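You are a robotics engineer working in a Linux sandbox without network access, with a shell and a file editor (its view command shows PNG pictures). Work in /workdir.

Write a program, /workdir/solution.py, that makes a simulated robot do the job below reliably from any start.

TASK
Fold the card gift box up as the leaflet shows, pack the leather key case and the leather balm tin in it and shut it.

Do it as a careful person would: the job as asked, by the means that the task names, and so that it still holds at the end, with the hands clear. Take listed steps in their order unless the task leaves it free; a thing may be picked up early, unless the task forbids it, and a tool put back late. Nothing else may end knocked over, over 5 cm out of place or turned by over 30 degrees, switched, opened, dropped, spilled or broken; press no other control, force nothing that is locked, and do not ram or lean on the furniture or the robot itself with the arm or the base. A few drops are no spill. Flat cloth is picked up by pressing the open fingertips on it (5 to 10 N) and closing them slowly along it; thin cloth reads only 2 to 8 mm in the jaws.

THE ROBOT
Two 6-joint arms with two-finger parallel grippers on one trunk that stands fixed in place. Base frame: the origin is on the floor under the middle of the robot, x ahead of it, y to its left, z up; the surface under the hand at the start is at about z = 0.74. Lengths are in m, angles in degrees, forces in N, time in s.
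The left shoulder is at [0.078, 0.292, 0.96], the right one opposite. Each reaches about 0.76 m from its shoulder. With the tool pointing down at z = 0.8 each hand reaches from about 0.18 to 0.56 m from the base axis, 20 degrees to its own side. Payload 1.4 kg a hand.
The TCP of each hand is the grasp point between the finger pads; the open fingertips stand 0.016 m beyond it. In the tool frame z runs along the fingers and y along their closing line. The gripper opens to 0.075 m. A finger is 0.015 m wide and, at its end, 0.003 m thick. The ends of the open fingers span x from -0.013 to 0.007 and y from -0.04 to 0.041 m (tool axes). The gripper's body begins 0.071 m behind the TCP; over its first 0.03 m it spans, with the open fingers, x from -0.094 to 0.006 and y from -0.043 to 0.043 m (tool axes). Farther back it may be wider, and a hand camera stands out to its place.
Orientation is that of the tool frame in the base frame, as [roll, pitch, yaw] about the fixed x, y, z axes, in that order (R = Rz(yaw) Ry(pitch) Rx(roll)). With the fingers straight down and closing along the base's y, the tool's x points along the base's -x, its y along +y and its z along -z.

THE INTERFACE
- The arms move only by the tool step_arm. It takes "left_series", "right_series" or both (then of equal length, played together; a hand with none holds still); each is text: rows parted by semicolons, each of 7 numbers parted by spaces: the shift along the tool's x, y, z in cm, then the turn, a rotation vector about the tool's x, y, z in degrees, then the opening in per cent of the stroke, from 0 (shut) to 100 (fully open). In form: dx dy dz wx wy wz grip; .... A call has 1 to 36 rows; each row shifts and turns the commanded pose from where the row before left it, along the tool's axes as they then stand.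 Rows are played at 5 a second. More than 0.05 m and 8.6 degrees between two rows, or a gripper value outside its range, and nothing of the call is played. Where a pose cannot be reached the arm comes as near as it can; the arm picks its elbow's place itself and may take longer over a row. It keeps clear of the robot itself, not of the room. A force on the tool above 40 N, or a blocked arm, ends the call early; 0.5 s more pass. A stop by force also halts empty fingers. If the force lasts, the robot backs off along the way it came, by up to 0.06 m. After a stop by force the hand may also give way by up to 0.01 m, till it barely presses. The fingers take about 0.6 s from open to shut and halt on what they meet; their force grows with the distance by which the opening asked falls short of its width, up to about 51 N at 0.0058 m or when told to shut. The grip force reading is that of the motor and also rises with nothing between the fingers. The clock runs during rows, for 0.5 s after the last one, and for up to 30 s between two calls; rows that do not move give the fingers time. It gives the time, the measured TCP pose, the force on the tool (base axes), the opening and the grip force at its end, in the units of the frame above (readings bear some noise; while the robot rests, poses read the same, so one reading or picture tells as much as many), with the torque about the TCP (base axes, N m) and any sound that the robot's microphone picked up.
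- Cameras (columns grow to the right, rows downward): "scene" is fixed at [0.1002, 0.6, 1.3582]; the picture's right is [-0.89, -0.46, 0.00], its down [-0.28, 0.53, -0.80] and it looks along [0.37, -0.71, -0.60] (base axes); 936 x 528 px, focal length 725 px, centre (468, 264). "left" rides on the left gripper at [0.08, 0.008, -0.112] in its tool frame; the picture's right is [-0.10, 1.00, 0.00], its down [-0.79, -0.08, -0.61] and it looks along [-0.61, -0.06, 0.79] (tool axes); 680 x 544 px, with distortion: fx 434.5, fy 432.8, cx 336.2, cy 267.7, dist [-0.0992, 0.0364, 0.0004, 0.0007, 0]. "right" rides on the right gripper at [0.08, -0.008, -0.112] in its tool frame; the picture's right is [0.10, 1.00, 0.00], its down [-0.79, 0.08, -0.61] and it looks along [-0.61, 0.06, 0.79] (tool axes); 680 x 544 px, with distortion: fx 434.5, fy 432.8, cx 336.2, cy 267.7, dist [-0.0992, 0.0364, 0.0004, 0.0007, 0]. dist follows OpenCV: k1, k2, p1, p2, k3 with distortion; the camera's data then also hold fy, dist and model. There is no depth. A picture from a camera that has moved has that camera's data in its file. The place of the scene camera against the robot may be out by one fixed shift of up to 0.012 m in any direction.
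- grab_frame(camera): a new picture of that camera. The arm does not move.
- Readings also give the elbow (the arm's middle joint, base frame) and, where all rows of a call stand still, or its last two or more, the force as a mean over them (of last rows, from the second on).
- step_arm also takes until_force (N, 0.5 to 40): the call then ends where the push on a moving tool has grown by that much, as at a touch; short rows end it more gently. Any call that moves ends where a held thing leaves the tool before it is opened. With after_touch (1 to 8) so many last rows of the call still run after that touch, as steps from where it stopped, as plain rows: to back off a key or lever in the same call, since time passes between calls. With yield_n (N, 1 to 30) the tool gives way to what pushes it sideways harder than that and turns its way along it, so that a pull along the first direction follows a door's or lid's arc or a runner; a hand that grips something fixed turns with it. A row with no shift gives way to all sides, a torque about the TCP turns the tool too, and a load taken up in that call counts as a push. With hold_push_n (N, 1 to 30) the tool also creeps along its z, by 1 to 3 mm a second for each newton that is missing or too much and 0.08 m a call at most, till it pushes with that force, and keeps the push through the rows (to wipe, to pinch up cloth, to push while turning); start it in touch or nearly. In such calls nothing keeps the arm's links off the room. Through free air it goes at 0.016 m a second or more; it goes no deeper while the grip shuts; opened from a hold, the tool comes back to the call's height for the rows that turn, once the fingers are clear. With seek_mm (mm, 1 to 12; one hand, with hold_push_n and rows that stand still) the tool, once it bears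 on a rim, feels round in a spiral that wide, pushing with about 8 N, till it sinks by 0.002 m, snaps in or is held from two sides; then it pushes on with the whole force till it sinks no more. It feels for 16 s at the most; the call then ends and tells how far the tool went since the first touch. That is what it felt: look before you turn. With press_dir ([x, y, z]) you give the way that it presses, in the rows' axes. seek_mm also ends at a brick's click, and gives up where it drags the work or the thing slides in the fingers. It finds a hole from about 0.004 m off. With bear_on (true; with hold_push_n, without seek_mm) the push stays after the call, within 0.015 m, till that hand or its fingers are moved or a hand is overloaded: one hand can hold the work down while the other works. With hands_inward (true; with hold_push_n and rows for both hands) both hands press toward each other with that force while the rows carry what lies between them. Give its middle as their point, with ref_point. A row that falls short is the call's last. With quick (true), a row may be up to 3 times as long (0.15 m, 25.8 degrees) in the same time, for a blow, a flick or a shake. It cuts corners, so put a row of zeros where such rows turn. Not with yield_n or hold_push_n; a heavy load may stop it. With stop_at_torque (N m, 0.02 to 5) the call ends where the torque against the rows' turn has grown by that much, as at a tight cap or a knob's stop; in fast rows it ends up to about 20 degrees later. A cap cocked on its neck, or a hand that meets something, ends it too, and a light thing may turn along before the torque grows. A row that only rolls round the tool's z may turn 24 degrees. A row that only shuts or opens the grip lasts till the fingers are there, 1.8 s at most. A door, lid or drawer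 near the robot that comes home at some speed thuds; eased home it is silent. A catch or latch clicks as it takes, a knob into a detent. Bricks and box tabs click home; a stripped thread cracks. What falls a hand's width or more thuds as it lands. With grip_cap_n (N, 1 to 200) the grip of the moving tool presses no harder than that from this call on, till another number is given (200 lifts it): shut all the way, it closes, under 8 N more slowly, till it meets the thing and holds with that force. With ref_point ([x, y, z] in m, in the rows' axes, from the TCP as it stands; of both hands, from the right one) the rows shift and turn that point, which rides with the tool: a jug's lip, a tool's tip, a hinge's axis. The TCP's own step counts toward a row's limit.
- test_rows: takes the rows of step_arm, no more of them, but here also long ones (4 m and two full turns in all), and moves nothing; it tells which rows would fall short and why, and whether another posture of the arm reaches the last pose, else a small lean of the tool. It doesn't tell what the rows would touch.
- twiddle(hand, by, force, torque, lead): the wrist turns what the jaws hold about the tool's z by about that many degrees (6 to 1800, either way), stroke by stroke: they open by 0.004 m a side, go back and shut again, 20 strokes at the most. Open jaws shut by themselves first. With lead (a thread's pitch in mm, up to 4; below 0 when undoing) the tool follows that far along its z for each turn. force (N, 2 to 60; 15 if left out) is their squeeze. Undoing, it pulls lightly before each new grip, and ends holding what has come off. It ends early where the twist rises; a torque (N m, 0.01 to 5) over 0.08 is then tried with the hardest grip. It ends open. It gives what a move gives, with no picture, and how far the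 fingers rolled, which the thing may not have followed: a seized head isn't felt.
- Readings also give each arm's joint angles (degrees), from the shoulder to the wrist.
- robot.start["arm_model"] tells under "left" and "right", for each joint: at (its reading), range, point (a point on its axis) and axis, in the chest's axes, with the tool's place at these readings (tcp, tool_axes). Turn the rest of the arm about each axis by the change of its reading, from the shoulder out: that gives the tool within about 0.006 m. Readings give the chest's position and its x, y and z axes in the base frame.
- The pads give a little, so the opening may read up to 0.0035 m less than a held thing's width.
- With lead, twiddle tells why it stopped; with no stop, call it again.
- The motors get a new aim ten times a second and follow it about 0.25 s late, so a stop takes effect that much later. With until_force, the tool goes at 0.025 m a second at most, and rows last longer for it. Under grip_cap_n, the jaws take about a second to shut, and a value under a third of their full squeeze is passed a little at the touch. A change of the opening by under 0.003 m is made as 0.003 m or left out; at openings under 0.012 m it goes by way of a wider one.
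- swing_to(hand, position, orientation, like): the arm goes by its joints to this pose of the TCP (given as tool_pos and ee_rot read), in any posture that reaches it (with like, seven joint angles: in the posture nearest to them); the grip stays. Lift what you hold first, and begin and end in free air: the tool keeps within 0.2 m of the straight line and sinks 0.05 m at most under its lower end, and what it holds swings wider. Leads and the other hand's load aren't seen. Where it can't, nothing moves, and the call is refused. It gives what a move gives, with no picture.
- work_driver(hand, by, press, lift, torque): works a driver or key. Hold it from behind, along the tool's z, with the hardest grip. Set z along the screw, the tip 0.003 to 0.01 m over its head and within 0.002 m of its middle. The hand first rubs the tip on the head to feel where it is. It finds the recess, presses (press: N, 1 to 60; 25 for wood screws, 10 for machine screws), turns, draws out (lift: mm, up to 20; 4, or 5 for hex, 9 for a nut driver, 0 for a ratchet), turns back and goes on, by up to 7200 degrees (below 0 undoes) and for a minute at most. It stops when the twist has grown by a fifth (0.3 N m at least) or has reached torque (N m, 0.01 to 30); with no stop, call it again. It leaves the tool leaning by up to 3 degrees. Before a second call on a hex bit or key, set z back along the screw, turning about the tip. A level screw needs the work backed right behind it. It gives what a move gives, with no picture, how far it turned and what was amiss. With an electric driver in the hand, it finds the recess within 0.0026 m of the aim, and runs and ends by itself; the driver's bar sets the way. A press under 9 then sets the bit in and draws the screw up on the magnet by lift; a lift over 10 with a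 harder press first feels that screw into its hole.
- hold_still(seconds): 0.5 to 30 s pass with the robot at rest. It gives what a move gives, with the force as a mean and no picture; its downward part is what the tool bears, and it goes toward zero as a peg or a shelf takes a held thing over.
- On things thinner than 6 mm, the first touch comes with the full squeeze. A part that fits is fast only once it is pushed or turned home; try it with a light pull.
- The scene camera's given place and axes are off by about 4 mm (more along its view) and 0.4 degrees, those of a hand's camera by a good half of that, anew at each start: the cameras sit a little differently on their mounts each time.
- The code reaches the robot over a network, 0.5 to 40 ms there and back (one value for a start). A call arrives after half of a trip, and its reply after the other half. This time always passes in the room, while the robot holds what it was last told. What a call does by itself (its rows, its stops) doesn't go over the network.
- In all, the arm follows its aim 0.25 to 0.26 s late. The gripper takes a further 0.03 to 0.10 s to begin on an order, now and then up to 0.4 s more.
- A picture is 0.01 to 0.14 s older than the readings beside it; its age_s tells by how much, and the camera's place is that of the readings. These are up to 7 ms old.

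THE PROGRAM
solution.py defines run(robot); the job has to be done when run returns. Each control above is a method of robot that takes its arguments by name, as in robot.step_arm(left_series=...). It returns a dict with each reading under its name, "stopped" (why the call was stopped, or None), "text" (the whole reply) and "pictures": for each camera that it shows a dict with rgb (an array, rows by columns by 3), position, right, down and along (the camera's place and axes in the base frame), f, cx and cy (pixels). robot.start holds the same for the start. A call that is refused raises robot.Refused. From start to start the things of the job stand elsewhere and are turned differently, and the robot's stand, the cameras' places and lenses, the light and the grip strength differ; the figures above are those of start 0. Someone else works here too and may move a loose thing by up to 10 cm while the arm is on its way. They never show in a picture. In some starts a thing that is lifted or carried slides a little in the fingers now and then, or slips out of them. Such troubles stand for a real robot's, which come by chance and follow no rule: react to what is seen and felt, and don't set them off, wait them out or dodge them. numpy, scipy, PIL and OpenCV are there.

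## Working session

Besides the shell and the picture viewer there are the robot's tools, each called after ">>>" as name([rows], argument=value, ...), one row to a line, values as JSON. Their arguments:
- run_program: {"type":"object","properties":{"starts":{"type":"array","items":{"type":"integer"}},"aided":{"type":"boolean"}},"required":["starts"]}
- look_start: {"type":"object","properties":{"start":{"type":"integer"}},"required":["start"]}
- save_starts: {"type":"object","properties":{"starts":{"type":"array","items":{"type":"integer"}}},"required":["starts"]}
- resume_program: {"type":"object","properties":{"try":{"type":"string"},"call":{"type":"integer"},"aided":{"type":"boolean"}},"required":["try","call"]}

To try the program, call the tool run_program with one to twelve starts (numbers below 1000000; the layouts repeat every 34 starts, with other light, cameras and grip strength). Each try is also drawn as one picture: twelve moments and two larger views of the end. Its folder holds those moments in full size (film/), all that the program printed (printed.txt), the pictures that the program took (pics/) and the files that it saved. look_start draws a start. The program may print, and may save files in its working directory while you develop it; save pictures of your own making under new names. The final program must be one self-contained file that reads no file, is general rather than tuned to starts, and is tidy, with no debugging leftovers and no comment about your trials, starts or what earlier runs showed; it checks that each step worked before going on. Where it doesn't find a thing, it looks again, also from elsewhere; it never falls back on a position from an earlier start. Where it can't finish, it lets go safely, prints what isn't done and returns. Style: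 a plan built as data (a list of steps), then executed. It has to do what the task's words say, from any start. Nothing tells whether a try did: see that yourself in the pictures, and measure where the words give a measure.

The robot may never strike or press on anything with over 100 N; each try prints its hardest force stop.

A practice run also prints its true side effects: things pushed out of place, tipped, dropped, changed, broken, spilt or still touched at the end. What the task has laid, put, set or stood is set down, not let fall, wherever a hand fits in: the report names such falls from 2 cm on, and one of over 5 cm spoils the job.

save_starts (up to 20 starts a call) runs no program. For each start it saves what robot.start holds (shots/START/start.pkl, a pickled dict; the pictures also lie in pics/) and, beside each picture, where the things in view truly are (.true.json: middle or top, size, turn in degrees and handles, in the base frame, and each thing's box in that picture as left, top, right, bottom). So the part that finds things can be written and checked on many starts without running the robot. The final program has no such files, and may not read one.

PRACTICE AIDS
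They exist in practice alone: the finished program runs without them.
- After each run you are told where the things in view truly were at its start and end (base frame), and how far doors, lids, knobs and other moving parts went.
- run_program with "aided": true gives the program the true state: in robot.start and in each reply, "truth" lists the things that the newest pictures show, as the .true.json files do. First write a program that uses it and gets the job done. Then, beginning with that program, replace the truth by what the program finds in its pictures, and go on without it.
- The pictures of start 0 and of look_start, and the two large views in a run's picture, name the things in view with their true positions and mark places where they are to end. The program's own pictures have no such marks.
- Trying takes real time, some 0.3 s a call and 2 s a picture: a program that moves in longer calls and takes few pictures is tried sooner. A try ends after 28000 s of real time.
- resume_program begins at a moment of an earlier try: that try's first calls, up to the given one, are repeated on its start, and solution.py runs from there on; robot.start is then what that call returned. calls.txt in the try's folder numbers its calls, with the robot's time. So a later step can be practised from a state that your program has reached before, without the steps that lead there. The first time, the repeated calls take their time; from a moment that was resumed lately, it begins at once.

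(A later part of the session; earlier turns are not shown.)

```bash
cd /workdir; cat src/a_*.py src/b_*.py
```

```text
"""Folds the card gift box, packs the key case and the balm tin in it and shuts it.

Lengths are in mm, angles in degrees, forces in N. Poses are 4 x 4 matrices; the pose
of a hand is that of the point between its fingertips, with the tool's axes.
"""
import re
from collections import namedtuple

import cv2
import numpy as np
from numpy.linalg import inv, norm
from scipy.spatial import cKDTree

TABLE = 740.0
X, Y, Z = np.eye(3)


class Failure(Exception):
    """A step that could not be done."""


# ---------------------------------------------------------------- geometry

def sin(degrees):
    return np.sin(np.radians(degrees))


def cos(degrees):
    return np.cos(np.radians(degrees))


def bearing(x, y):
    return np.degrees(np.arctan2(y, x))


def wrap(degrees):
    return (degrees + 180) % 360 - 180


def ramp(values, low, high):
    return np.clip((values - low) / (high - low), 0, 1)


def unit(v):
    v = np.asarray(v, float)
    return v / (norm(v, axis=-1, keepdims=True) + 1e-12)


def pose(point, axes=None):
    T = np.eye(4)
    T[:3, 3] = point
    if axes is not None:
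        T[:3, :3] = axes
    return T


def shift(x=0.0, y=0.0, z=0.0):
    return pose((x, y, z))


def twist(v):
    """The pose for a shift and a rotation vector."""
    return pose(v[:3], cv2.Rodrigues(np.radians(np.asarray(v[3:6], float)))[0])


def untwist(T):
    R = T[:3, :3]
    axis = np.array([R[2, 1] - R[1, 2], R[0, 2] - R[2, 0], R[1, 0] - R[0, 1]])
    if np.trace(R) < -0.9:
        return np.r_[T[:3, 3], np.degrees(cv2.Rodrigues(R)[0].ravel())]
    return np.r_[T[:3, 3], unit(axis) * bearing(np.trace(R) - 1, norm(axis))]


def turn(axis, degrees, about=(0, 0, 0)):
    R = cv2.Rodrigues(np.radians(degrees) * np.asarray(axis, float))[0]
    return pose(about - R @ about, R)


def carry(T, points):
    return np.asarray(points, float) @ T[:3, :3].T + T[:3, 3]


def blend(A, B, share):
    step = untwist(inv(A) @ B)
    return A @ twist(step * share)


def apart(A, B):
    step = untwist(inv(A) @ B)
    return norm(step[:3]), norm(step[3:])


def on_table(x, y, yaw=0.0, height=0.0):
    return shift(x, y, TABLE + height) @ turn(Z, yaw)


def yaw_of(T):
    return bearing(T[0, 0], T[1, 0])


def hand_pose(tip, heading, dip=0.0, roll=0.0):
    """Fingers down at tip, the camera toward heading; dip lowers the camera, roll leans the hand to its own +y."""
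    return pose(tip) @ turn(Z, heading) @ turn(X, 180 + roll) @ turn(Y, -dip)


def block(xs, ys, zs):
    return np.array([(x, y, z) for x in xs for y in ys for z in zs], float)


# ---------------------------------------------------------------- the arms

SIGN = {'left': 1.0, 'right': -1.0}
UPPER_ARM, FOREARM, FOREARM_BEND, WRIST = 264.0, 252.2, 13.76, 73.9
TIP_BEYOND_TCP = 15.0
WRIST_IN_HAND = np.array([-43.9, 0.0, -166.4 - TIP_BEYOND_TCP])
LIMITS = np.array([[-148, 173], [-88, 118], [2, 175], [-88, 88], [2, 178], [-118, 118]], float)
STROKE = 75.0
SQUEEZE = 200           # the grip cap that sets no limit
LINK_MASSES = [(1, (0, 0, 132), 1.2), (2, (-50, 0, 120), 1.0), (3, (0, 0, 60), 0.45),
               (4, (0, 0, 20), 0.4), (5, (0, 0, 80), 0.6)]
STIFFNESS = np.array([80, 80, 80, 15, 10, 10.0])            # of the joints' servos, N m / rad
MOST_GIVE = 21.0                                            # the turn by which the hand may trail its command
LAG = np.array([0.25, 0.5, 0.35, 0.24, 0.26, 0.24])         # by which friction holds a joint back
SAG = np.array([0, 0.048, 0.025, 0.71, 0, 0])               # unread bend under gravity, degrees / N m
SLACK = np.array([-0.14, -0.02, -0.01, -0.025, -0.04, -0.04])
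FLAW_SPREAD = np.array([1, 1, 1, 4, 1, 4, .5, .5, .5, .25, .25, .25, 15, 15, 4])

Aim = namedtuple('Aim', 'pose gap push')


def shoulder(side):
    return np.array([60.0, 300.0 * SIGN[side], 960.0])


def link_poses(side, q):
    s = SIGN[side]
    steps = [pose(shoulder(side)) @ turn(Z, -s * q[0]),
             shift(20) @ turn(Y, q[1]),
             shift(z=UPPER_ARM) @ turn(Y, q[2]),
             shift(-FOREARM * sin(FOREARM_BEND), 0, FOREARM * cos(FOREARM_BEND)) @ turn(Y, q[3]),
             shift(z=WRIST) @ turn(X, -s * (q[4] - 90)),
             turn(Z, -s * q[5]),
             pose(-WRIST_IN_HAND)]
    links = steps[:1]
    for step in steps[1:]:
        links.append(links[-1] @ step)
    return links


def solve_joints(side, T):
    """The joint angles for a pose of the hand, and the reach that is left over."""
    s = SIGN[side]
    w = carry(T, WRIST_IN_HAND) - shoulder(side)
    azimuth = bearing(w[0], w[1])
    R = (turn(Z, -azimuth) @ T)[:3, :3]
    pitch = bearing(R[2, 2], R[0, 2]) % 360
    lean = np.degrees(np.arcsin(np.clip(-R[1, 2], -1, 1)))
    out, up = np.hypot(w[0], w[1]) - 20 - WRIST * sin(pitch), w[2] - WRIST * cos(pitch)
    span = np.hypot(out, up)
    bend = np.degrees(np.arccos(np.clip((span**2 - UPPER_ARM**2 - FOREARM**2) / (2 * UPPER_ARM * FOREARM), -1, 1)))
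    lift = bearing(up, out) - bearing(UPPER_ARM + FOREARM * cos(bend), FOREARM * sin(bend))
    elbow = bend + FOREARM_BEND
    q = np.array([-s * azimuth, lift, elbow, pitch - lift - elbow, 90 - s * lean, -s * bearing(R[1, 1], R[1, 0])])
    return q, UPPER_ARM + FOREARM - 4 - span


def sag(side, q):
    links = link_poses(side, q)
    torque = [sum(0.00981 * mass * (carry(links[k], middle) - links[j][:3, 3]) @ links[0][:3, 0]
                  for k, middle, mass in LINK_MASSES if k >= j) for j in range(6)]
    return SAG * torque


def lens_mount(side):
    s = SIGN[side]
    right, along = np.array([-0.0971 * s, 0.9953, 0.0011]), np.array([-0.6099, -0.0594 * s, 0.7902])
    u, _, v = np.linalg.svd(np.array([right, np.cross(along, right), along]).T)
    return pose([79.0, 7.9 * s, -112.2 - TIP_BEYOND_TCP], u @ v)


def read_pose(reply, side):
    roll, pitch, yaw = reply[side + '_ee_rot']
    return (pose(np.array(reply[side + '_tool_pos']) * 1000) @ turn(Z, yaw) @ turn(Y, pitch) @ turn(X, roll)
            @ shift(z=TIP_BEYOND_TCP))


class Arm:
    """One arm: what it reads, what it was told, and how it differs from its readings.

    flaws holds the offsets of the six joints, the fingertips, the camera's turn and the shoulder.
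    """

    def __init__(self, side, reply):
        self.side = side
        self.flaws, self.lens = np.zeros(15), np.zeros(3)
        self.q = solve_joints(side, read_pose(reply, side))[0]
        self.slack, self.trim = np.zeros(6), np.zeros(6)
        self.asked_gap = STROKE
        self.note(reply)
        self.told, self.adrift = self.read, False
        self.stay()

    def note(self, reply):
        self.joints = reply[self.side + '_joint angles']
        self.read = read_pose(reply, self.side)
        q = solve_joints(self.side, self.read)[0]
        self.slack = np.clip(self.slack + (q - self.q) / 0.3, -1, 1)
        self.q = q
        self.force = np.array(reply.get(self.side + '_mean force', reply[self.side + '_ft_force']))
        self.gap = reply[self.side + '_finger_gap'] * 1000
        self.squeeze = reply[self.side + '_grip_force']

    def stay(self):
        """Takes the place where the arm has stopped for its aim."""
        self.goal, self.lead = self.q, np.zeros(6)
        self.aim = Aim(self.pose_at(self.q), self.asked_gap, np.zeros(6))

    def pose_at(self, q, bend=None, flaws=None):
        flaws = self.flaws if flaws is None else flaws
        bend = sag(self.side, q) if bend is None else bend
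        return pose(flaws[12:]) @ link_poses(self.side, q + flaws[:6] + bend)[-1] @ pose(flaws[6:9] + 1.6 * X)

    @property
    def bend(self):
        return sag(self.side, self.q) + SLACK * self.slack

    @property
    def pose(self):
        return self.pose_at(self.q, self.bend)

    @property
    def lack(self):
        return apart(self.pose, self.aim.pose)[0]

    def mount(self, flaws=None):
        flaws = self.flaws if flaws is None else flaws
        return pose(self.lens) @ lens_mount(self.side) @ twist(np.r_[0, 0, 0, flaws[9:12]])

    def joints_for(self, T):
        """The readings at which the hand truly has this pose, and the margin to the arm's limits."""
        q, reach = solve_joints(self.side, pose(-self.flaws[12:]) @ T @ pose(-self.flaws[6:9] - 1.6 * X))
        q = q - self.flaws[:6] - sag(self.side, q)
        return q, min(reach, (q - LIMITS[:, 0]).min(), (LIMITS[:, 1] - q).min())

    def tell(self, aim):
        """The pose to command, so that the soft joints reach the aim and exert its push."""
        q = self.joints_for(aim.pose)[0]
        self.lead = np.clip(self.lead + (q - self.goal) / 0.1, -1, 1)
        self.trim = self.trim * np.exp(-np.abs(q - self.goal).max() / 25)
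        self.goal, self.aim, self.asked_gap = q, aim, aim.gap
        links, s = link_poses(self.side, q), SIGN[self.side]
        axes = [-s * links[0][:3, 2], links[1][:3, 1], links[2][:3, 1], links[3][:3, 1],
                -s * links[4][:3, 0], -s * links[5][:3, 2]]
        torque = np.array([axis @ (np.cross(links[6][:3, 3] - link[:3, 3], aim.push[:3]) + aim.push[3:])
                           for axis, link in zip(axes, links)]) / 1000
        give = np.degrees(torque / STIFFNESS)
        give *= MOST_GIVE / max(np.hypot(give[1:4].sum(), give[4]), MOST_GIVE)
        told = q + LAG * self.lead + self.trim + give
        self.told = link_poses(self.side, np.clip(told, LIMITS[:, 0] + 0.5, LIMITS[:, 1] - 0.5))[-1]
        return self.told


class Way:
    """The aims that one hand is to go through, one to a row, built leg by leg."""

    def __init__(self, arm):
        self.arm, self.aims, self.last = arm, [], arm.aim

    def add(self, T=None, gap=None, push=None):
        """push is a force in the base frame, with or without a torque (N mm) about the fingertips."""
        push = self.last.push if push is None else np.r_[push, 0, 0, 0][:6]
        self.last = Aim(self.last.pose if T is None else T, self.last.gap if gap is None else gap, push)
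        self.aims.append(self.last)
        return self

    def to(self, T=None, gap=None, push=None, step=30.0, swivel=7.0, rows=1):
        """Goes straight to a pose, while the push changes evenly."""
        start, T = self.last, self.last.pose if T is None else T
        push = start.push if push is None else np.r_[push, 0, 0, 0][:6]
        length, angle = apart(start.pose, T)
        rows = int(np.ceil(max(length / step, angle / swivel, rows)))
        for share in np.arange(1, rows + 1) / rows:
            self.add(blend(start.pose, T, share), gap, start.push + (push - start.push) * share)
        return self

    def by(self, offset, **how):
        return self.to(pose(offset) @ self.last.pose, **how)

    def swing(self, T, gap=None, step=38.0):
        """Goes to a pose by the joints."""
        start, end = self.arm.joints_for(self.last.pose)[0], self.arm.joints_for(T)[0]
        length, angle = apart(self.last.pose, T)
        rows = int(np.ceil(max(np.abs(end - start).max() / 7, length / step, angle / 7.5, 1)))
        for share in np.arange(1, rows) / rows:
            self.add(self.arm.pose_at(start + (end - start) * share), gap, (0, 0, 0))
        return self.add(T, gap, (0, 0, 0))

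    def wait(self, rows, gap=None):
        return self.to(gap=gap, rows=rows)


class Rig:
    """The robot with its two arms."""

    def __init__(self, robot):
        self.robot = robot
        self.arms = {side: Arm(side, robot.start) for side in SIGN}
        self.left, self.right = self.arms['left'], self.arms['right']
        self.heard = ''

    def note(self, reply):
        self.heard += reply['text']
        for arm in self.arms.values():
            arm.note(reply)

    def play(self, *ways, carrying=False, **options):
        """Plays the ways together. Unless they are carrying, it goes on where the fingers lose touch with the card."""
        ways = {way.arm.side: way for way in ways}
        at = {side: arm.told for side, arm in self.arms.items()}
        stops = []
        for i in range(max(len(way.aims) for way in ways.values())):
            for way in ways.values():
                if i < len(way.aims):
                    way.arm.tell(way.aims[i])
            stops.append({side: (arm.told, arm.asked_gap) for side, arm in self.arms.items()})
        moving = list(ways)
        for _ in range(8):
            stopped, done = self.send(at, stops, moving, options)
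            for arm in self.arms.values():
                arm.adrift |= bool(stopped)
            if carrying or 'held thing' not in (stopped or ''):
                break
            at, moving = {side: arm.read for side, arm in self.arms.items()}, list(SIGN)
            stops = [stops[done]] * 2 + stops[done:]
        if stopped:
            for arm in self.arms.values():
                arm.told = arm.read
                arm.stay()
            raise Failure('the robot stopped early (%s)' % stopped)

    def send(self, at, stops, sides, options):
        """Sends the rows from one commanded pose through the stops. Returns why and at which stop it ended early."""
        rows, owners = {side: [] for side in sides}, []
        for i, stop in enumerate(stops):
            legs = {side: [T @ shift(z=-TIP_BEYOND_TCP) for T in (at[side], stop[side][0])] for side in sides}
            parts = int(np.ceil(max(max(length / 47, angle / 8.3, 1e-9)
                                    for length, angle in (apart(*leg) for leg in legs.values()))))
            for side, leg in legs.items():
                poses = [blend(*leg, k / parts) for k in range(parts + 1)]
                for A, B in zip(poses, poses[1:]):
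                    row = np.r_[untwist(inv(A) @ B) * [.1, .1, .1, 1, 1, 1], np.clip(stop[side][1] / STROKE * 100, 0, 100)]
                    rows[side].append(' '.join('%.4f' % v for v in row))
            owners += [i] * parts
            at = {side: stop[side][0] for side in sides}
        cuts = np.linspace(0, len(owners), int(np.ceil(len(owners) / 36)) + 1).astype(int)
        for first, last in zip(cuts, cuts[1:]):
            reply = self.robot.step_arm(**{side + '_series': '; '.join(rows[side][first:last]) for side in sides}, **options)
            self.note(reply)
            stopped = reply['stopped'] or ('out of reach' if 'out of reach' in reply['text'] else None)
            if stopped:
                row = re.search(r'row (\d+)', stopped)
                return stopped, owners[min(first + int(row[1]), last) - 1 if row else last - 1]
        return None, len(stops)

    def settle(self, *arms, within=1.0):
        """In free air: takes up what the hands still lack of their aims."""
        for _ in range(3):
            off = [arm for arm in arms if arm.lack > within]
            if not off:
                break
            for arm in off:
                if arm.lack > 18:
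                    raise Failure('something is in the way of the %s hand' % arm.side)
                lack = arm.goal - arm.q
                back = (lack * arm.lead < 0) & (np.abs(lack) > 0.08)
                arm.lead = np.where(back, np.sign(lack), arm.lead)
                arm.trim = arm.trim + np.clip(lack, -1.5, 1.5) * np.where(back, 0.5, 0.9)
            self.play(*[Way(arm).wait(2) for arm in off])

    def realign(self, arm):
        """In free air: sets the commanded pose anew, which since a stop is known only roughly."""
        if arm.adrift:
            T = arm.told @ shift(z=-TIP_BEYOND_TCP)
            orientation = [bearing(T[2, 2], T[2, 1]), bearing(np.hypot(T[0, 0], T[1, 0]), -T[2, 0]), yaw_of(T)]
            self.note(self.robot.swing_to(hand=arm.side, position=(T[:3, 3] / 1000).tolist(),
                                          orientation=[float(angle) for angle in orientation], like=list(arm.joints)))
            arm.adrift = False

    def rest(self, seconds):
        self.note(self.robot.hold_still(seconds=seconds))

    def picture(self, camera):
        return self.robot.grab_frame(camera=camera)['pictures'][camera]
```

```bash
cd /workdir; cat src/c_*.py src/d_*.py
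```

```text
# ---------------------------------------------------------------- the box

# The box's frame lies in the middle of the base's card, with y toward the lid.
# A panel hangs on its parent by a hinge; out is the way from the hinge over the flat panel.
Panel = namedtuple('Panel', 'parent hinge out outline')
CARD = 3.0


def both_halves(half):
    return half + [(-x, y) for x, y in half[::-1]]


PANELS = {
    'base': Panel(None, None, None, both_halves([(86.5, -66.5), (86.5, 66.5)])),
    'front': Panel('base', (0, -66.5), (0, -1), both_halves([(88, -117.5), (88, -66.5)])),
    'top': Panel('front', (0, -117.5), (0, -1), both_halves([(84.3, -124.5), (84.3, -121), (88, -121), (88, -117.5)])),
    'inner': Panel('top', (0, -124.5), (0, -1), both_halves(
        [(30.5, -175.8), (32, -178.7), (64.5, -178.7), (66, -175.8), (81.2, -175.8), (84.1, -124.5)])),
    'back': Panel('base', (0, 66.5), (0, 1), both_halves([(87, 66.5), (87, 118)])),
    'lid': Panel('back', (0, 118), (0, 1), both_halves([(83, 118), (83, 240.5)])),
    'flap': Panel('lid', (0, 240.5), (0, 1), both_halves([(77.5, 240.5), (65.5, 283.5)])),
}
for _mark, _s in (('+', 1), ('-', -1)):
    for _name, _parent, _hinge, _out, _outline in (
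            ('side', 'base', (86.5, 0), (1, 0), [(86.5, -65.5), (138, -65.5), (138, 64), (86.5, 64)]),
            ('front ear', 'side' + _mark, (113, -63.5), (0, -1),
             [(90.4, -125.3), (126, -125.3), (136.2, -106), (136.2, -63.5), (90.4, -63.5)]),
            ('back ear', 'side' + _mark, (113, 63.5), (0, 1),
             [(90.5, 63.5), (136.2, 63.5), (136.2, 102), (126, 121), (90.5, 121)]),
            ('wing', 'lid', (82.5, 195), (1, 0),
             [(82.5, 124), (88, 124.8), (94.2, 127.2), (100.3, 132.1), (107.5, 140.1), (116.5, 153.7),
              (125.4, 170), (125.4, 218), (82.5, 233)])):
        PANELS[_name + _mark] = Panel(_parent, (_hinge[0] * _s, _hinge[1]), (_out[0] * _s, _out[1]),
                                      [(x * _s, y) for x, y in _outline][::_s])
OUTLINES = {name: np.c_[panel.outline, np.zeros(len(panel.outline))] for name, panel in PANELS.items()}


class Box:
    """Where the box lies, how far each of its creases is bent, and which panel rests on the table."""

    def __init__(self, place, angles=None, resting='base'):
        self.place, self.resting = place, resting
        self.angles = dict.fromkeys(list(PANELS)[1:], 0.0) | (angles or {})

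    def at(self, place, resting=None):
        return Box(place, self.angles, resting or self.resting)

    def bent(self, angles):
        return Box(self.place, self.angles | angles, self.resting)

    def panels(self):
        poses = {'base': np.eye(4)}
        for name, angle in self.angles.items():
            parent, hinge, out, _ = PANELS[name]
            poses[name] = poses[parent] @ turn((out[1], -out[0], 0), angle, np.array([*hinge, 0.0]))
        ground = self.place @ inv(poses[self.resting])
        return {name: ground @ T for name, T in poses.items()}

    def outlines(self):
        return [carry(T, OUTLINES[name]) for name, T in self.panels().items()]

    def corners(self):
        return np.vstack(self.outlines())

    @property
    def top(self):
        return self.corners()[:, 2].max() - TABLE

    @property
    def tilt(self):
        return self.angles['back'] if self.resting == 'back' else 0.0

    def crease(self, name):
        """A frame on the crease, fixed to the parent: x along it, y out over the flat panel, z up from it."""
        parent, hinge, out, _ = PANELS[name]
        return self.panels()[parent] @ shift(*hinge) @ turn(Z, bearing(*out) - 90)


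def box_at(x, y, yaw):
    return on_table(x, y, yaw, CARD / 2)


# ---------------------------------------------------------------- seeing

FINGER = np.array([(x, y, z) for x0, x1, thick, z in ((-5, 5, 2.3, 0), (-9, 6, 2.6, -3), (-30, 6, 6.3, -27),
                                                      (-75, 6, 22, -70), (-94, 6, 22, -86))
                   for x in (x0, x1) for y in (0, thick)], float)
FINGER_EDGES = [((5.7, 2.3, -2.7), (6.2, 6.35, -27.2), 14), ((4.7, 0.6, -0.2), (4.7, 2.0, -0.2), 8),
                ((2.7, 0, -0.2), (-4.3, 0, -0.2), 6), ((-9.2, 0, -3.2), (-24.1, 0, -22.2), 14)]
FAR_SEARCH = (50, 40, 30, 20, 12, 8, 5, 3, 3)         # how far to look for an edge, round by round, in pixels
SLOTS = [[(x0, -64), (x0, -59.4), (x1, -59.4), (x1, -64)] for x0, x1 in ((29.5, 66), (-66, -29.5))]


def hand_parts(side, gap):
    """Convex parts that make up a hand: the fingers, the body, the wrist, the camera's arm and the camera."""
    finger, y = FINGER + (0, gap / 2, 0), 8 * SIGN[side]
    return [finger, finger * (1, -1, 1), block((-94, 6), (-43, 43), (-116, -86)),
            block((-75, -13), (-31, 31), (-215, -116)), block((0, 85), (y - 9, y + 9), (-143, -127)),
            block((68, 100), (y - 15, y + 15), (-149, -115))]


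def arm_parts(side, hand, gap):
    """Convex parts that make up an arm, in the base frame."""
    links = link_poses(side, solve_joints(side, hand)[0])
    return [carry(hand, part) for part in hand_parts(side, gap)] + [
        carry(links[1], block((-45, 45), (-45, 45), (-40, 300))), carry(links[2], block((-95, -5), (-40, 40), (0, 270))),
        carry(links[3], block((-45, 45), (-40, 40), (-30, 110)))]


def filled(part):
    """A convex part's corners and points between them."""
    first, second = np.triu_indices(len(part), 1)
    return np.vstack([part] + [part[first] + share * (part[second] - part[first]) for share in (.25, .5, .75)])


class View:
    """A picture, the pose of its camera, and a mask of what the robot hides in it.

    redness counts from the tint of the table's wood; pale is 1 where something less red shows, such as card.
    """

    def __init__(self, picture, camera=None):
        self.rgb = picture['rgb']
        self.focal = np.array([picture['f'], picture.get('fy', picture['f'])])
        self.centre = np.array([picture['cx'], picture['cy']]) - 0.5
        self.distortion = np.array(picture.get('dist', np.zeros(5)), float)
        if camera is None:
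            u, _, v = np.linalg.svd(np.array([picture[axis] for axis in ('right', 'down', 'along')], float).T)
            camera = pose(np.array(picture['position']) * 1000, u @ v)
        self.camera = camera
        self.hidden = np.zeros(self.rgb.shape[:2], np.uint8)
        red, self.light, _ = cv2.split(cv2.GaussianBlur(self.rgb.astype(np.float32), (0, 0), 0.8))
        tint = cv2.GaussianBlur(np.log((red + 3) / (self.light + 3)), (0, 0), 0.8)
        counts, tints = np.histogram(tint[self.light > 22], 31, (0.24, 0.55))
        self.redness = tint - tints[np.convolve(counts, (1, 2, 3, 2, 1), 'same').argmax()] - 0.005
        self.pale = ramp(-self.redness, 0.08, 0.2)

    def project(self, points, camera=None):
        seen = carry(inv(self.camera if camera is None else camera), points)
        flat = seen[..., :2] / np.maximum(seen[..., 2:], 1.0)
        r2 = np.minimum((flat**2).sum(-1, keepdims=True), 2.0)
        k1, k2 = self.distortion[:2]
        return flat * (1 + k1 * r2 + k2 * r2**2) * self.focal + self.centre

    def rays(self, pixels):
        bent = flat = (np.asarray(pixels, float) - self.centre) / self.focal
        k1, k2 = self.distortion[:2]
        for _ in range(6):
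            r2 = np.minimum((flat**2).sum(-1, keepdims=True), 2.0)
            flat = bent / (1 + k1 * r2 + k2 * r2**2)
        return unit(np.concatenate([flat, np.ones_like(flat[..., :1])], -1) @ self.camera[:3, :3].T)

    def at(self, image, points):
        """What a layer of the picture holds where these points show; NaN where they don't."""
        pixels = self.project(points)
        shown = (sample(self.hidden, pixels, 1) == 0) & (carry(inv(self.camera), points)[..., 2] > 40)
        return np.where(shown, sample(image, pixels), np.nan)

    def hide(self, parts, margin):
        mask = np.zeros_like(self.hidden)
        for part in parts:
            points = filled(part)
            ahead = points[carry(inv(self.camera), points)[:, 2] > 15]
            if len(ahead) > 2:
                cv2.fillConvexPoly(mask, cv2.convexHull(self.project(ahead).clip(-5000, 5000).astype(np.int32)), 1)
        self.hidden |= cv2.dilate(mask, np.ones((2 * margin + 1,) * 2, np.uint8))


def sample(image, pixels, outside=None):
    pixels = pixels.astype(np.float32)
    if outside is None:
        return cv2.remap(image, pixels[..., 0], pixels[..., 1], cv2.INTER_LINEAR, borderMode=cv2.BORDER_REPLICATE)
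    return cv2.remap(image, pixels[..., 0], pixels[..., 1], cv2.INTER_NEAREST, borderValue=outside)


def nearest_edges(image, hidden, pixels, normals, reach, falling, least):
    """Looks along each normal for an edge; where falling is set, only for one from bright to dark."""
    steps = np.arange(-reach - 2, reach + 3)
    line = pixels[:, None] + steps[None, :, None] * normals[:, None]
    values, masked = sample(image, line), sample(hidden, line, 1)[:, 1:-1] > 0
    slope = values[:, :-2] - values[:, 2:]
    slope = np.where(falling[:, None], slope, np.abs(slope))
    peak = (slope[:, 1:-1] >= slope[:, :-2]) & (slope[:, 1:-1] > slope[:, 2:]) & ~masked[:, 1:-1]
    score = np.where(peak, np.minimum(slope[:, 1:-1], 2.5 * least[:, None]) * (1 - 0.5 * np.abs(steps[2:-2]) / reach), 0)
    row, best = np.arange(len(pixels)), score.argmax(1) + 1
    a, b, c = slope[row, best - 1], slope[row, best], slope[row, best + 1]
    offset = steps[1:-1][best] + 0.5 * (a - c) / np.minimum(a - 2 * b + c, -1e-6)
    return offset, (score.max(1) > 0) & (b > least) & ~masked[:, reach + 1]


def outline_points(outline, spacing=4.0):
    """Points along a polygon that runs counterclockwise, and their outward normals."""
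    corners, points, normals = np.array(outline, float), [], []
    for a, b in zip(corners, np.roll(corners, -1, 0)):
        length, along = norm(b - a), unit(b - a)
        if length >= 4:
            for run in np.linspace(1.5, length - 1.5, max(2, int(length / spacing))):
                points.append([*(a + along * run), 0])
                normals.append([along[1], -along[0], 0])
    return np.array(points), np.array(normals)


def rim_points():
    rims = [(name, panel.outline) for name, panel in PANELS.items()] + [('base', slot) for slot in SLOTS]
    found = [outline_points(outline) for _, outline in rims]
    owner = np.concatenate([[list(PANELS).index(name)] * len(points) for (name, _), (points, _) in zip(rims, found)])
    in_slot = np.arange(len(owner)) >= sum(len(points) for points, _ in found[:len(PANELS)])
    return np.vstack([points for points, _ in found]), np.vstack([normals for _, normals in found]), owner, in_slot


RIM, RIM_NORMAL, RIM_OWNER, IN_SLOT = rim_points()
HULLS = [outline_points(cv2.convexHull(np.float32(panel.outline))[:, 0], 1000) for panel in PANELS.values()]


def ranges_to_card(box, origin, rays):
    """How far each ray goes to each panel."""
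    ranges = []
    for T, (points, normals) in zip(box.panels().values(), HULLS):
        start, ways = carry(inv(T), origin), rays @ T[:3, :3]
        nearest = np.full(len(rays), np.inf)
        for face in (-CARD / 2, CARD / 2):
            far = (face - start[2]) / np.where(np.abs(ways[:, 2]) < 1e-6, 1e-6, ways[:, 2])
            inside = ((start + far[:, None] * ways) @ normals.T < (points * normals).sum(1)).all(1) & (far > 0)
            nearest = np.where(inside, np.minimum(nearest, far), nearest)
        ranges.append(nearest)
    return np.array(ranges)


Edges = namedtuple('Edges', 'owner local pixels normals bare')


def place_points(box, owner, local):
    T = np.array(list(box.panels().values()))[owner]
    return np.einsum('nij,nj->ni', T[:, :3, :3], local) + T[:, :3, 3]


def visible_edges(view, box, camera, clear=2.0):
    """The box's outlines as a camera would see them; bare marks those with no card behind them."""
    eye = camera[:3, 3]
    eyes = np.array([carry(inv(T), eye) for T in box.panels().values()])[RIM_OWNER] - RIM
    rim_shows = ((eyes * RIM_NORMAL).sum(1) > 0) & ~IN_SLOT
    level = np.sign(eyes[:, 2:]) * np.where(rim_shows, -1, 1)[:, None] * Z
    local = RIM + level * CARD / 2
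    along = np.cross(Z, RIM_NORMAL)
    across = unit(np.cross(eyes, along))
    across *= np.sign((across * (RIM_NORMAL + level * ~IN_SLOT[:, None])).sum(1, keepdims=True))
    points = place_points(box, RIM_OWNER, local)
    distance = norm(points - eye, axis=1)
    beside = place_points(box, RIM_OWNER, local + across * (clear * distance / view.focal[0])[:, None])
    ranges = ranges_to_card(box, eye, unit(beside - eye))
    ranges[RIM_OWNER, np.arange(len(RIM))] = np.inf
    behind = ranges.min(0) - distance
    pixels = view.project(points, camera)
    tangents = view.project(place_points(box, RIM_OWNER, local + along), camera) - pixels
    normals = unit(tangents[:, ::-1] * (1, -1))
    normals *= np.sign((normals * (view.project(beside, camera) - pixels)).sum(1, keepdims=True))
    shown = (behind > 14) & (sample(view.hidden, pixels[None], 1)[0] == 0) & (carry(inv(camera), points)[:, 2] > 40)
    return Edges(RIM_OWNER[shown], local[shown], pixels[shown], normals[shown], np.isinf(behind[shown]))


Fit = namedtuple('Fit', 'box camera share scatter')


def fit_box(view, box, place_spread, camera_spread, angle_spreads, reaches):
    """Moves the box, its creases and the camera, each within its spread, till the box's edges meet the picture's.

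    share tells how many of the edges that should show were met; scatter is the covariance of
    the box's place (3), the camera's (6) and the creases.
    """
    names = list(angle_spreads)
    spread = np.array([place_spread[0]] * 2 + [place_spread[1]] + [camera_spread[0]] * 3 + [camera_spread[1]] * 3
                      + list(angle_spreads.values()), float)

    def state(x):
        place = box.place @ shift(x[0], x[1]) @ turn(Z, x[2])
        return (box.at(place).bent({name: box.angles[name] + by for name, by in zip(names, x[9:])}),
                view.camera @ twist(x[3:9]))

    x, image = np.zeros(len(spread)), view.light / max(np.percentile(view.light, 85), 20)
    for reach in reaches:
        now, camera = state(x)
        edges = visible_edges(view, now, camera, 2.0 if reach < 6 else 8.0)
        if len(edges.owner) < 30:
            return Fit(box, view.camera, 0.0, np.diag(spread**2))
        offset, found = nearest_edges(image, view.hidden, edges.pixels, edges.normals, reach, edges.bare,
                                      np.where(edges.bare, 0.1, 0.04))
        slopes = []
        for step in np.eye(len(x)) * 0.01:
            moved, eye = state(x + step)
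            pixels = view.project(place_points(moved, edges.owner, edges.local), eye)
            slopes.append(((pixels - edges.pixels) * edges.normals).sum(1) / 0.01)
        slopes, change = np.array(slopes).T, np.zeros(len(x))
        trust = found * np.where(edges.bare, 1.0, 0.25) / (0.4 * reach)**2
        for tight in (0.6, 0.6, 0.3, 0.2, 0.2, 0.2):
            weight = trust / (1 + ((offset - slopes @ change) / (reach * tight))**2)
            normal = slopes.T @ (slopes * weight[:, None]) + np.diag(spread**-2)
            change = np.linalg.solve(normal, slopes.T @ (weight * offset) - x / spread**2)
        x = x + change
    met = found & (np.abs(offset - slopes @ change) < 1.5)
    return Fit(*state(x), met[edges.bare].sum() / max(edges.bare.sum(), 60), inv(normal))


def lens_offset(views, side, gap):
    """How far the camera sits off its given place, from where the fingers show in all its views."""
    points, along = [], []
    for mirror in ((1, 1, 1), (1, -1, 1)):
        for a, b, count in FINGER_EDGES:
            points += list((np.linspace(a, b, count) + (0, gap / 2, 0)) * mirror)
            along += [unit(np.subtract(b, a)) * mirror] * count
    points, along = np.array(points), np.array(along)
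    middles = np.outer(np.sign(points[:, 1]), (0, gap / 2 + 1, 0)) - 15 * Z
    view, red = views[0], np.percentile([view.rgb[..., 0] for view in views], 85, axis=0)
    image = -0.7 * np.log(cv2.GaussianBlur(red.astype(np.float32), (0, 0), 0.8) + 25)
    moved, everywhere = np.zeros(3), np.ones(len(points), bool)
    for reach in (28, 16, 8, 4, 3):
        camera = pose(moved) @ lens_mount(side)
        pixels = view.project(points, camera)
        normals = unit((view.project(points + 0.1 * along, camera) - pixels)[:, ::-1] * (1, -1))
        normals *= np.sign((normals * (pixels - view.project(middles, camera))).sum(1, keepdims=True))
        offset, found = nearest_edges(image, np.zeros_like(view.hidden), pixels, normals, reach, everywhere,
                                      0.12 * everywhere)
        if found.sum() < 20:
            return np.zeros(3)
        slopes = np.array([((view.project(points - 0.01 * step, camera) - pixels) * normals).sum(1) / 0.01
                           for step in np.eye(3)]).T
        change = np.zeros(3)
        for tight in (0.6, 0.6, 0.2, 0.2, 0.2, 0.2):
            weight = found / (1 + ((offset - slopes @ change) / (reach * tight))**2)
            change = np.linalg.solve(slopes.T @ (slopes * weight[:, None]) + np.eye(3) * (reach / 50)**2,
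                                     slopes.T @ (weight * offset))
        moved = moved + change
    return moved
```

```bash
cd /workdir; cat src/f_*.py src/g_*.py
```

```text
# ---------------------------------------------------------------- the workplace

PLATE = (np.array([-100, -470, 780]), np.array([130, 470, 880]))      # under the robot's shoulders
PLACE_SPREAD = np.array([15, 15, 3.0])
SIGHT = unit((-0.4, 0, 0.92))           # in the tool's axes, the middle of what the fingers leave free of a picture
OVERVIEWS = [((300, 330, 1000), 190, 8), ((300, 150, 1000), 180, 5), ((390, 130, 990), 100, 10)]
MISFIT = 0.1                            # a box that fits a picture worse than this is not the one it shows

Stance = namedtuple('Stance', 'arm q bend')
Sight = namedtuple('Sight', 'stance camera whiten')


def sights_of(views, blank):
    """Where the cameras were against the flat blank, and how surely, in the views that show it well."""
    model_doubt = np.diag([0.5] * 3 + [0.1] * 3)**2
    fits = [(view, fit_box(view, blank, (0.01, 0.01), (15, 5), {}, FAR_SEARCH)) for view in views]
    return [Sight(view.stance, inv(blank.place) @ fit.camera, inv(np.linalg.cholesky(fit.scatter[3:9, 3:9] + model_doubt)))
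            for view, fit in fits if fit.share > 0.85]


def fit_flaws(arms, sights, place):
    """Finds the arms' flaws. Returns the blank's place and how badly the sights agree."""
    def placed(x):
        return place @ shift(x[-3], x[-2]) @ turn(Z, x[-1])

    def misses(x):
        parts = []
        for (arm, q, bend), camera, whiten in sights:
            flaws = x[15 * arms.index(arm):][:15]
            parts.append(whiten @ untwist(inv(placed(x) @ camera) @ arm.pose_at(q, bend, flaws) @ arm.mount(flaws)))
        return np.r_[np.ravel(parts), x / np.r_[np.tile(FLAW_SPREAD, len(arms)), PLACE_SPREAD]]

    x = np.zeros(15 * len(arms) + 3)
    miss = misses(x)
    slopes = np.array([(misses(step) - miss) / 1e-3 for step in np.eye(len(x)) * 1e-3]).T
    for round_ in range(6):
        weight = np.ones(len(miss)) if round_ < 2 else 1 / np.sqrt(1 + (miss / 2.5)**2)
        x = x - np.linalg.lstsq(slopes * weight[:, None], miss * weight, rcond=None)[0]
        miss = misses(x)
    for i, arm in enumerate(arms):
        arm.flaws = x[15 * i:][:15]
        arm.aim = arm.aim._replace(pose=arm.pose_at(arm.goal))
    return placed(x), np.sqrt(np.mean(miss[:-len(x)]**2))


def between_arms(left, right):
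    """How much room is left between the arms, with the hands at these poses."""
    clouds = []
    for side, T in (('left', left), ('right', right)):
        parts = arm_parts(side, T, 20)
        clouds.append([np.vstack(parts[:2]), np.vstack([filled(part) for part in parts[2:6]]),
                       np.vstack([filled(part) for part in parts[6:]])])
    needed = ((20, 28, 40), (28, 40, 45), (40, 45, 45))
    return min(cKDTree(ours).query(theirs)[0].min() - needed[i][k]
               for i, ours in enumerate(clouds[0]) for k, theirs in enumerate(clouds[1]))


def looking(side, point, height, *how):
    """The hand, so high over the table, whose camera has the point well in view."""
    T = hand_pose((0, 0, TABLE + height), *how)
    eye, sight = (T @ lens_mount(side))[:3, 3], T[:3, :3] @ SIGHT
    return shift(*(point - eye - sight * (point[2] - eye[2]) / sight[2])[:2]) @ T


def homeward(arm, point):
    return bearing(*(shoulder(arm.side) - point)[:2])


class Bench:
    """The robot at its table, with what it knows of the things on it."""

    def __init__(self, robot):
        self.rig = Rig(robot)
        self.left, self.right = self.rig.left, self.rig.right
        self.box, self.table, self.things = None, None, {}
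        self.attempt = 0

    def other(self, arm):
        return self.right if arm is self.left else self.left

    def room(self, arm, T, gap=STROKE):
        """How much room, in mm or degrees, a pose leaves to the arm's limits, the robot, the table and the leaflet."""
        q, margin = arm.joints_for(T)
        if margin < 0:
            return margin
        parts = arm_parts(arm.side, T, gap)
        points = np.vstack([filled(part) for part in parts[2:6]] + parts[:2] + parts[7:])
        read = carry(link_poses(arm.side, q)[-1] @ inv(T), points)
        plate = norm(np.maximum(np.maximum(PLATE[0] - read, read - PLATE[1]), 0), axis=1).min() - 34
        off = read - shoulder(arm.side)
        plate = min(plate, np.hypot(norm(off[:, :2], axis=1), np.maximum(off[:, 2] - 40, 0) * 1.5).min() - 85)
        leaflet = to_leaflet(self.table, points).min() - 10 if self.table else np.inf
        return min(2 * margin, plate, leaflet, np.vstack(parts[2:])[:, 2].min() - TABLE - 6)

    def roomiest(self, arm, options, poses_for, beside=(), enough=12.0):
        """The first option whose poses leave enough room, else the one that leaves the most; and that room.

        beside lists poses that the other hand takes meanwhile.
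        """
        best, most = None, -np.inf
        for option in options:
            least = np.inf
            for T in poses_for(option):
                least = min(least, self.room(arm, T))
                for U in beside:
                    if least > most:
                        least = min(least, between_arms(*((T, U) if arm is self.left else (U, T))))
                if least <= most:
                    break
            if least > most:
                best, most = option, least
            if most >= enough:
                break
        return best, most

    def choose(self, arm, options, poses_for, beside=(), enough=12.0):
        option, room = self.roomiest(arm, options, poses_for, beside, enough)
        if room < 0:
            raise Failure('the %s hand cannot reach there' % arm.side)
        return option

    def over(self, arm, T, height):
        """The pose lifted to a height above the table, and drawn in or out as far as the reach asks."""
        rise = max(TABLE + height - T[2, 3], 0)
        inward = unit((shoulder(arm.side) - T[:3, 3]) * (1, 1, 0))
        poses = [pose(rise * (Z + share * inward)) @ T for share in (0, 0.15, -0.15, 0.3, -0.3, 0.5)]
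        return max(poses, key=lambda U: min(self.room(arm, U), 10))

    def travel(self, arm, T, gap=None):
        """A way that rises, swings over what stands on the table and comes down on T."""
        way, height = Way(arm), max(100, self.box.top + 35) if self.box else 230
        way.to(self.over(arm, way.last.pose, height), push=0 * Z)
        return way.swing(self.over(arm, T, height), gap).to(T)

    def park(self, *arms):
        homes = {arm: hand_pose((230, 450 * SIGN[arm.side], 950), 180 + 40 * SIGN[arm.side]) for arm in arms}
        ways = [self.travel(arm, T) for arm, T in homes.items() if apart(arm.aim.pose, T)[0] > 30]
        if ways:
            self.rig.play(*ways)
        for arm in arms:
            self.rig.realign(arm)

    def hover(self, arm, point, heading=None, height=135.0):
        """Parks the other hand and brings this one's camera over a point, turned as near to heading as it reaches."""
        heading = homeward(arm, point) if heading is None else heading
        height = max(height, self.box.top + 30)
        options = [(heading + by, dip) for by in (0, 25, -25, 50, -50, 90, -90, 135, -135, 180) for dip in (0, 12, 24, 36)]
        how = self.choose(arm, options, lambda how: [looking(arm.side, point, height, *how)])
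        self.park(self.other(arm))
        self.rig.play(self.travel(arm, looking(arm.side, point, height, *how), STROKE).wait(2), grip_cap_n=SQUEEZE)
        self.rig.realign(arm)

    def view(self, arm):
        view = View(self.rig.picture(arm.side), arm.pose @ arm.mount())
        view.stance = Stance(arm, arm.q, arm.bend)
        own = hand_parts(arm.side, arm.gap)[:3] + [block((9,), (-62, 62), (-105, -80))]
        view.hide([carry(arm.pose, part) for part in own], 12)
        other = self.other(arm)
        view.hide(arm_parts(other.side, other.pose, other.gap), 15)
        return view

    def overview(self):
        """Pictures of the whole table from both hands, from other places at each attempt."""
        arms, views = (self.left, self.right), []
        aside = np.array([(0, 0, 0), (50, 0, -10), (-25, 40, 0), (70, 60, -15)])[self.attempt % 4]
        for tip, heading, dip in OVERVIEWS:
            self.rig.play(*[self.travel(arm, hand_pose((tip + aside) * (1, SIGN[arm.side], 1), heading * SIGN[arm.side], dip),
                                        0).wait(2) for arm in arms])
            views += [self.view(arm) for arm in arms]
        return views

    def survey_poses(self, arm, count=8):
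        """Poses as unlike as can be from which the hand's camera sees the blank."""
        rng, middle, found = np.random.default_rng(1 + self.attempt), carry(self.box.place, (0, 30, 0)), []
        for _ in range(1500):
            how = homeward(arm, middle) + rng.uniform(-110, 110), rng.uniform(-30, 35), rng.uniform(-35, 35)
            if hand_pose((0, 0, 0), *how)[2, :3] @ SIGHT < -0.55:
                T = looking(arm.side, middle + np.r_[rng.uniform(-60, 60, 2), 0], rng.uniform(85, 140), *how)
                if self.room(arm, T) > 25:
                    found.append(T)
            if len(found) == 50:
                break
        if len(found) < count:
            raise Failure('the %s hand cannot look at the blank' % arm.side)
        joints = np.array([arm.joints_for(T)[0] for T in found])
        scaled, picks = joints / joints.std(0), [int(joints[:, 5].argmin())]
        while len(picks) < count:
            picks.append(int(norm(scaled[:, None] - scaled[picks], axis=2).min(1).argmax()))
        return [found[i] for i in sorted(picks, key=lambda i: joints[i, 5])]

    def calibrate(self, sights, overview):
        """Learns from the sights where the hands truly are, and then where the blank, the table and the leaflet lie."""
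        if len(sights) < 2:
            raise Failure('the blank does not show well')
        place, miss = fit_flaws([self.left, self.right], sights, self.box.place)
        for view in overview:
            arm, q, bend = view.stance
            view.camera = arm.pose_at(q, bend) @ arm.mount()
        self.box = Box(place)
        self.table = find_table(overview, self.box)
        if self.table is None:
            raise Failure('the leaflet does not show')
        return miss

    def survey(self):
        """Finds everything on the table, and calibrates the arms by looking at the flat blank from many sides."""
        self.box = None
        overview = self.overview()
        self.box = find_blank(overview)
        if self.box is None:
            raise Failure('the blank does not show')
        sights = sights_of(overview, self.box)
        self.calibrate(sights, overview)
        for arm in (self.right, self.left):
            self.park(self.other(arm))
            views = []
            for T in self.survey_poses(arm):
                self.rig.play((Way(arm).swing(T) if views else self.travel(arm, T, STROKE)).wait(2))
                views.append(self.view(arm))
            more = sights_of(views, self.box)
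            if len(more) < 5:
                raise Failure('the blank does not show well')
            sights += more
            arm.lens = lens_offset(views, arm.side, arm.gap)
        if self.calibrate(sights, overview) > 2.5:
            raise Failure('the views of the blank disagree')
        for name in THINGS:
            score, place = max((find_thing(view, name, self.table) for view in overview), key=lambda match: match[0])
            if score > 0.28:
                self.things[name] = place

    def find(self, name, height=0.0):
        """Looks for a thing from near by: where it was last seen, then all over the table."""
        points = [self.things.pop(name)[:3, 3]] if name in self.things else []
        points += [np.array([self.table.near + x, y, TABLE]) for y in (300, 130, 400, -40) for x in (110, 260)]
        for _ in range(len(points) + 3):
            point = points.pop(0)
            self.hover(self.left, point)
            score, place = find_thing(self.view(self.left), name, self.table, height)
            if score > 0.4 and norm((place[:3, 3] - point)[:2]) < 70:
                self.things[name] = place
                return place
            if score > 0.33 and norm((place[:3, 3] - point)[:2]) > 30:
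                points.insert(0, place[:3, 3])
            else:
                points.append(point)
        raise Failure('the %s does not show' % name)

    def look(self, arm, boxes, spread, creases):
        """Searches a hand's picture about each of the boxes. Takes the best find if it fits, and tells whether."""
        view = self.view(arm)
        silhouette = Silhouette(view, self.table, self.things)
        seen = max((track_box(view, silhouette, box, spread, creases).box for box in boxes), key=silhouette.score)
        if silhouette.misfit(seen) > MISFIT or silhouette.score(seen) < 500:
            return False
        news = {name: seen.angles[name] - self.box.angles[name] for name in creases}
        self.box = seen.bent({name: self.box.angles[name] + by * ramp(abs(by), 0, 16) for name, by in news.items()})
        return True

    def inspect(self, arm, creases=(), heading=None, doubt=12.0):
        """Measures where the box lies and how far the named creases are bent."""
        panels = self.box.panels()
        point = np.mean([carry(panels[name], OUTLINES[name].mean(0)) for name in (self.box.resting, *creases)], 0)
        self.hover(arm, point, heading)
        if not self.look(arm, [self.box], (10, 3), dict.fromkeys(creases, doubt)):
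            self.relocate(creases, arm)
            self.hover(arm, carry(self.box.panels()[self.box.resting] @ inv(panels[self.box.resting]), point), heading)
            self.look(arm, [self.box], (10, 3), dict.fromkeys(creases, doubt))

    def relocate(self, creases, first):
        """Looks for the box from high up and from several sides, in case it was moved or has tipped."""
        middle = self.box.corners().mean(0)
        restings = ('base', 'back') if 20 < self.box.angles['back'] < 70 else ('base',)
        for reach in (0, 100, -100):
            for arm in (first, self.other(first)):
                self.hover(arm, middle + reach * SIGN[arm.side] * Y, height=220)
                if self.look(arm, [self.box.at(self.box.place, resting) for resting in restings], (35, 10),
                             dict.fromkeys(creases, 30.0)):
                    return
        raise Failure('the box does not show as it should')


# ---------------------------------------------------------------- how a hand meets the card

KEPT = 0.595            # a crease keeps this share of the angle at which it is held
BACK_RESTS = 42.0       # the back wall keeps less, under the weight of the lid
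LID_HINGE = np.array([0, 66.5, 51.5])
SIDES = ('side+', 'side-')


def length_of(name):
    """How far a panel stands out from its crease."""
    return ((np.array(PANELS[name].outline) - PANELS[name].hinge) @ PANELS[name].out).max()


def steps(start, end, step):
    return np.linspace(start, end, int(abs(end - start) / step) + 2)[1:]


def ways_across(dips, alongs=(0,)):
    """Ways to set the fingers across a crease: the hand's heading and dip, and the place along the crease."""
    return [(heading, dip, along) for dip in dips for along in alongs for heading in (0, 180)]


def at_crease(frame, how, roll, out, up):
    """The hand with its fingers across a crease, rolled about it; up counts from the card's top."""
    heading, dip, along = how
    return (frame @ shift(along, out, up + CARD / 2 + 5 * sin(abs(dip))) @ turn(X, roll)
            @ hand_pose((0, 0, 0), heading, dip))


def by_faces(frame, how, angle, grip=25.0):
    """The hand that holds a panel by its faces, with the fingertips at grip from the crease."""
    heading, dip, along = how
    return frame @ turn(X, angle - 90) @ hand_pose((along, 0, grip), heading, dip)


def by_wall(box, name, how):
    """The hand that holds a side or the double front wall from above."""
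    if name == 'front':
        return by_faces(box.crease(name) @ shift(y=-3.5), how, 90, 16)
    return by_faces(box.crease(name), how, box.angles[name], 30)


def bending(frame, how, angle, grip, length):
    """Pose and gap of the hand that bends a panel over; far over, the fingers part and the upper one presses on."""
    lean = min(angle - 90, 50)
    gap = CARD + (length - grip + 5) * sin(angle - 90 - lean)
    T = frame @ turn(X, angle) @ shift(how[2], grip, -CARD / 2) @ turn(X, lean - angle) @ shift(y=-gap / 2)
    return T @ hand_pose((0, 0, 0), *how[:2]), gap if angle > 140 else 0.0


def folding(box, name, how, peak):
    """The outermost poses of a hand that folds a flat panel up."""
    frame, length = box.crease(name), length_of(name)
    return [at_crease(frame, how, -2.3, length - 26, 25), bending(frame, how, peak + 3, 25, length)[0],
            at_crease(frame, how, 40, 15, 18), by_faces(frame, how, 87, length + 15)]


def by_top_edge(box, name, how, angle, lift=0.0):
    """The hand that holds an upright ear from above."""
    heading, dip = how[:2]
    frame = box.crease(name)
    up = np.sign(frame[2, 0])
    return frame @ turn(X, angle) @ shift(up * (4 + lift), 40) @ turn(Y, 90 * up) @ hand_pose((0, 0, 0), 90 + heading, dip)


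def standing(box, spot, heading, dip, lift=0.0):
    """The hand with its fingertips standing on a spot of the flat card."""
    return hand_pose(carry(box.place, (*spot, CARD / 2 + lift + 5 * sin(abs(dip)))), heading, dip)


def rolling(box, how, front, over, off=0.0):
    """Pose, gap and push of the hand whose upper finger raises the front wall and rolls its upper part over.

    The lower finger then backs the front wall from outside.
    """
    frame = box.crease('front')
    panel = box.bent({'front': front, 'top': over / 2, 'inner': over / 2}).panels()['inner']
    touch = (0, -np.interp(over, (20, 90, 115, 150), (160, 156, 159, 171)),
             -CARD / 2 - off - 18 * sin(max(50 - front - over, 0)))
    _, out, up = carry(inv(frame) @ panel, touch)
    lean = np.interp(front + over, (20, 90, 150, 180, 210, 240), (50, 40, 38, 26, 14, 0))
    out, up = out + np.interp(over, (60, 120), (3, 0)), max(up - CARD / 2, -1)
    if over > 60:
        gap = np.clip((54 * cos(front) + np.interp(over, (60, 80, 105), (20, 16, 2)) - out) / cos(lean), 0, 62)
    else:
        gap = np.interp(up, (20, 70), (0, 60))
    T = at_crease(frame, how, -lean, out + gap / 2 * cos(lean), up - gap / 2 * sin(lean))
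    push = panel[:3, 2] * np.interp(over, (15, 40), (2, 6))
    push = push * (1, 1, 0) * np.interp(over, (70, 100), (1, 0)) + Z * min(push[2], np.interp(over, (90, 120), (9, -2)))
    return T, gap, push


def behind_wall(box, how, off=0.0):
    """The hand whose shut fingers push the back wall from outside, just under the lid."""
    wall = box.panels()['back']
    lean = np.interp(90 - np.degrees(np.arcsin(np.clip(wall[2, 2], -1, 1))), (50, 90), (62, 35))
    return (pose(carry(wall, (how[2], 104, -CARD / 2 - 2.5 - off))) @ turn(Z, yaw_of(box.place)) @ turn(X, -lean)
            @ hand_pose((0, 0, 0), *how[:2]))


def on_lid(box, how, swung, off=0.0):
    """The hand whose shut fingers push the lid from behind, when it has swung so far from flat."""
    lid = box.bent({'back': min(swung, 90), 'lid': max(swung - 90, 0)}).panels()['lid']
    _, out, up = carry(inv(box.crease('back')) @ lid, (0, 192, -CARD - off))
    return at_crease(box.crease('back'), how, -np.interp(swung, (50, 90, 150, 180), (58, 45, 32, 28)), out, up - CARD / 2)


def at_front(box, how, y, z, lean):
    """The hand that leans out over the front wall, its shut fingertips at y and z of the box."""
    return at_crease(box.crease('front'), how, -lean, PANELS['front'].hinge[1] - y, z - CARD / 2)


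def around(place, how, lift=0.0):
    """The hand with its fingers around a thing: how gives its turn against the thing, its dip and its roll."""
    askew, dip, roll = how
    return hand_pose(place[:3, 3] + (5 + 5 * sin(abs(dip)) + 35 * sin(abs(roll)) + lift) * Z, yaw_of(place) + askew, dip, roll)


def lies_between(start, goal):
    """The ways in which the box lies as it slides, turns and tips from one lie to another."""
    middle = (0, 50, 0)
    spin, tilt = wrap(yaw_of(goal.place) - yaw_of(start.place)), goal.tilt - start.tilt
    run = carry(goal.place, middle) - carry(start.place, middle)
    lies = []
    for share in steps(0, 1, 1 / max(norm(run) / 18, abs(spin) / 5, abs(tilt) / 5, 2)):
        place = pose(run * share) @ turn(Z, spin * share, carry(start.place, middle)) @ start.place
        lies.append(start.at(place @ turn(X, -start.tilt - tilt * share, np.array([0, 66.5, -CARD / 2])), 'base'))
    return lies[:-1] + [goal]


def lies_near(box, goal, slack):
    run, spin = apart(box.place @ shift(y=50), goal.place @ shift(y=50))
    return run < slack and spin < slack / 3 and box.resting == goal.resting
```

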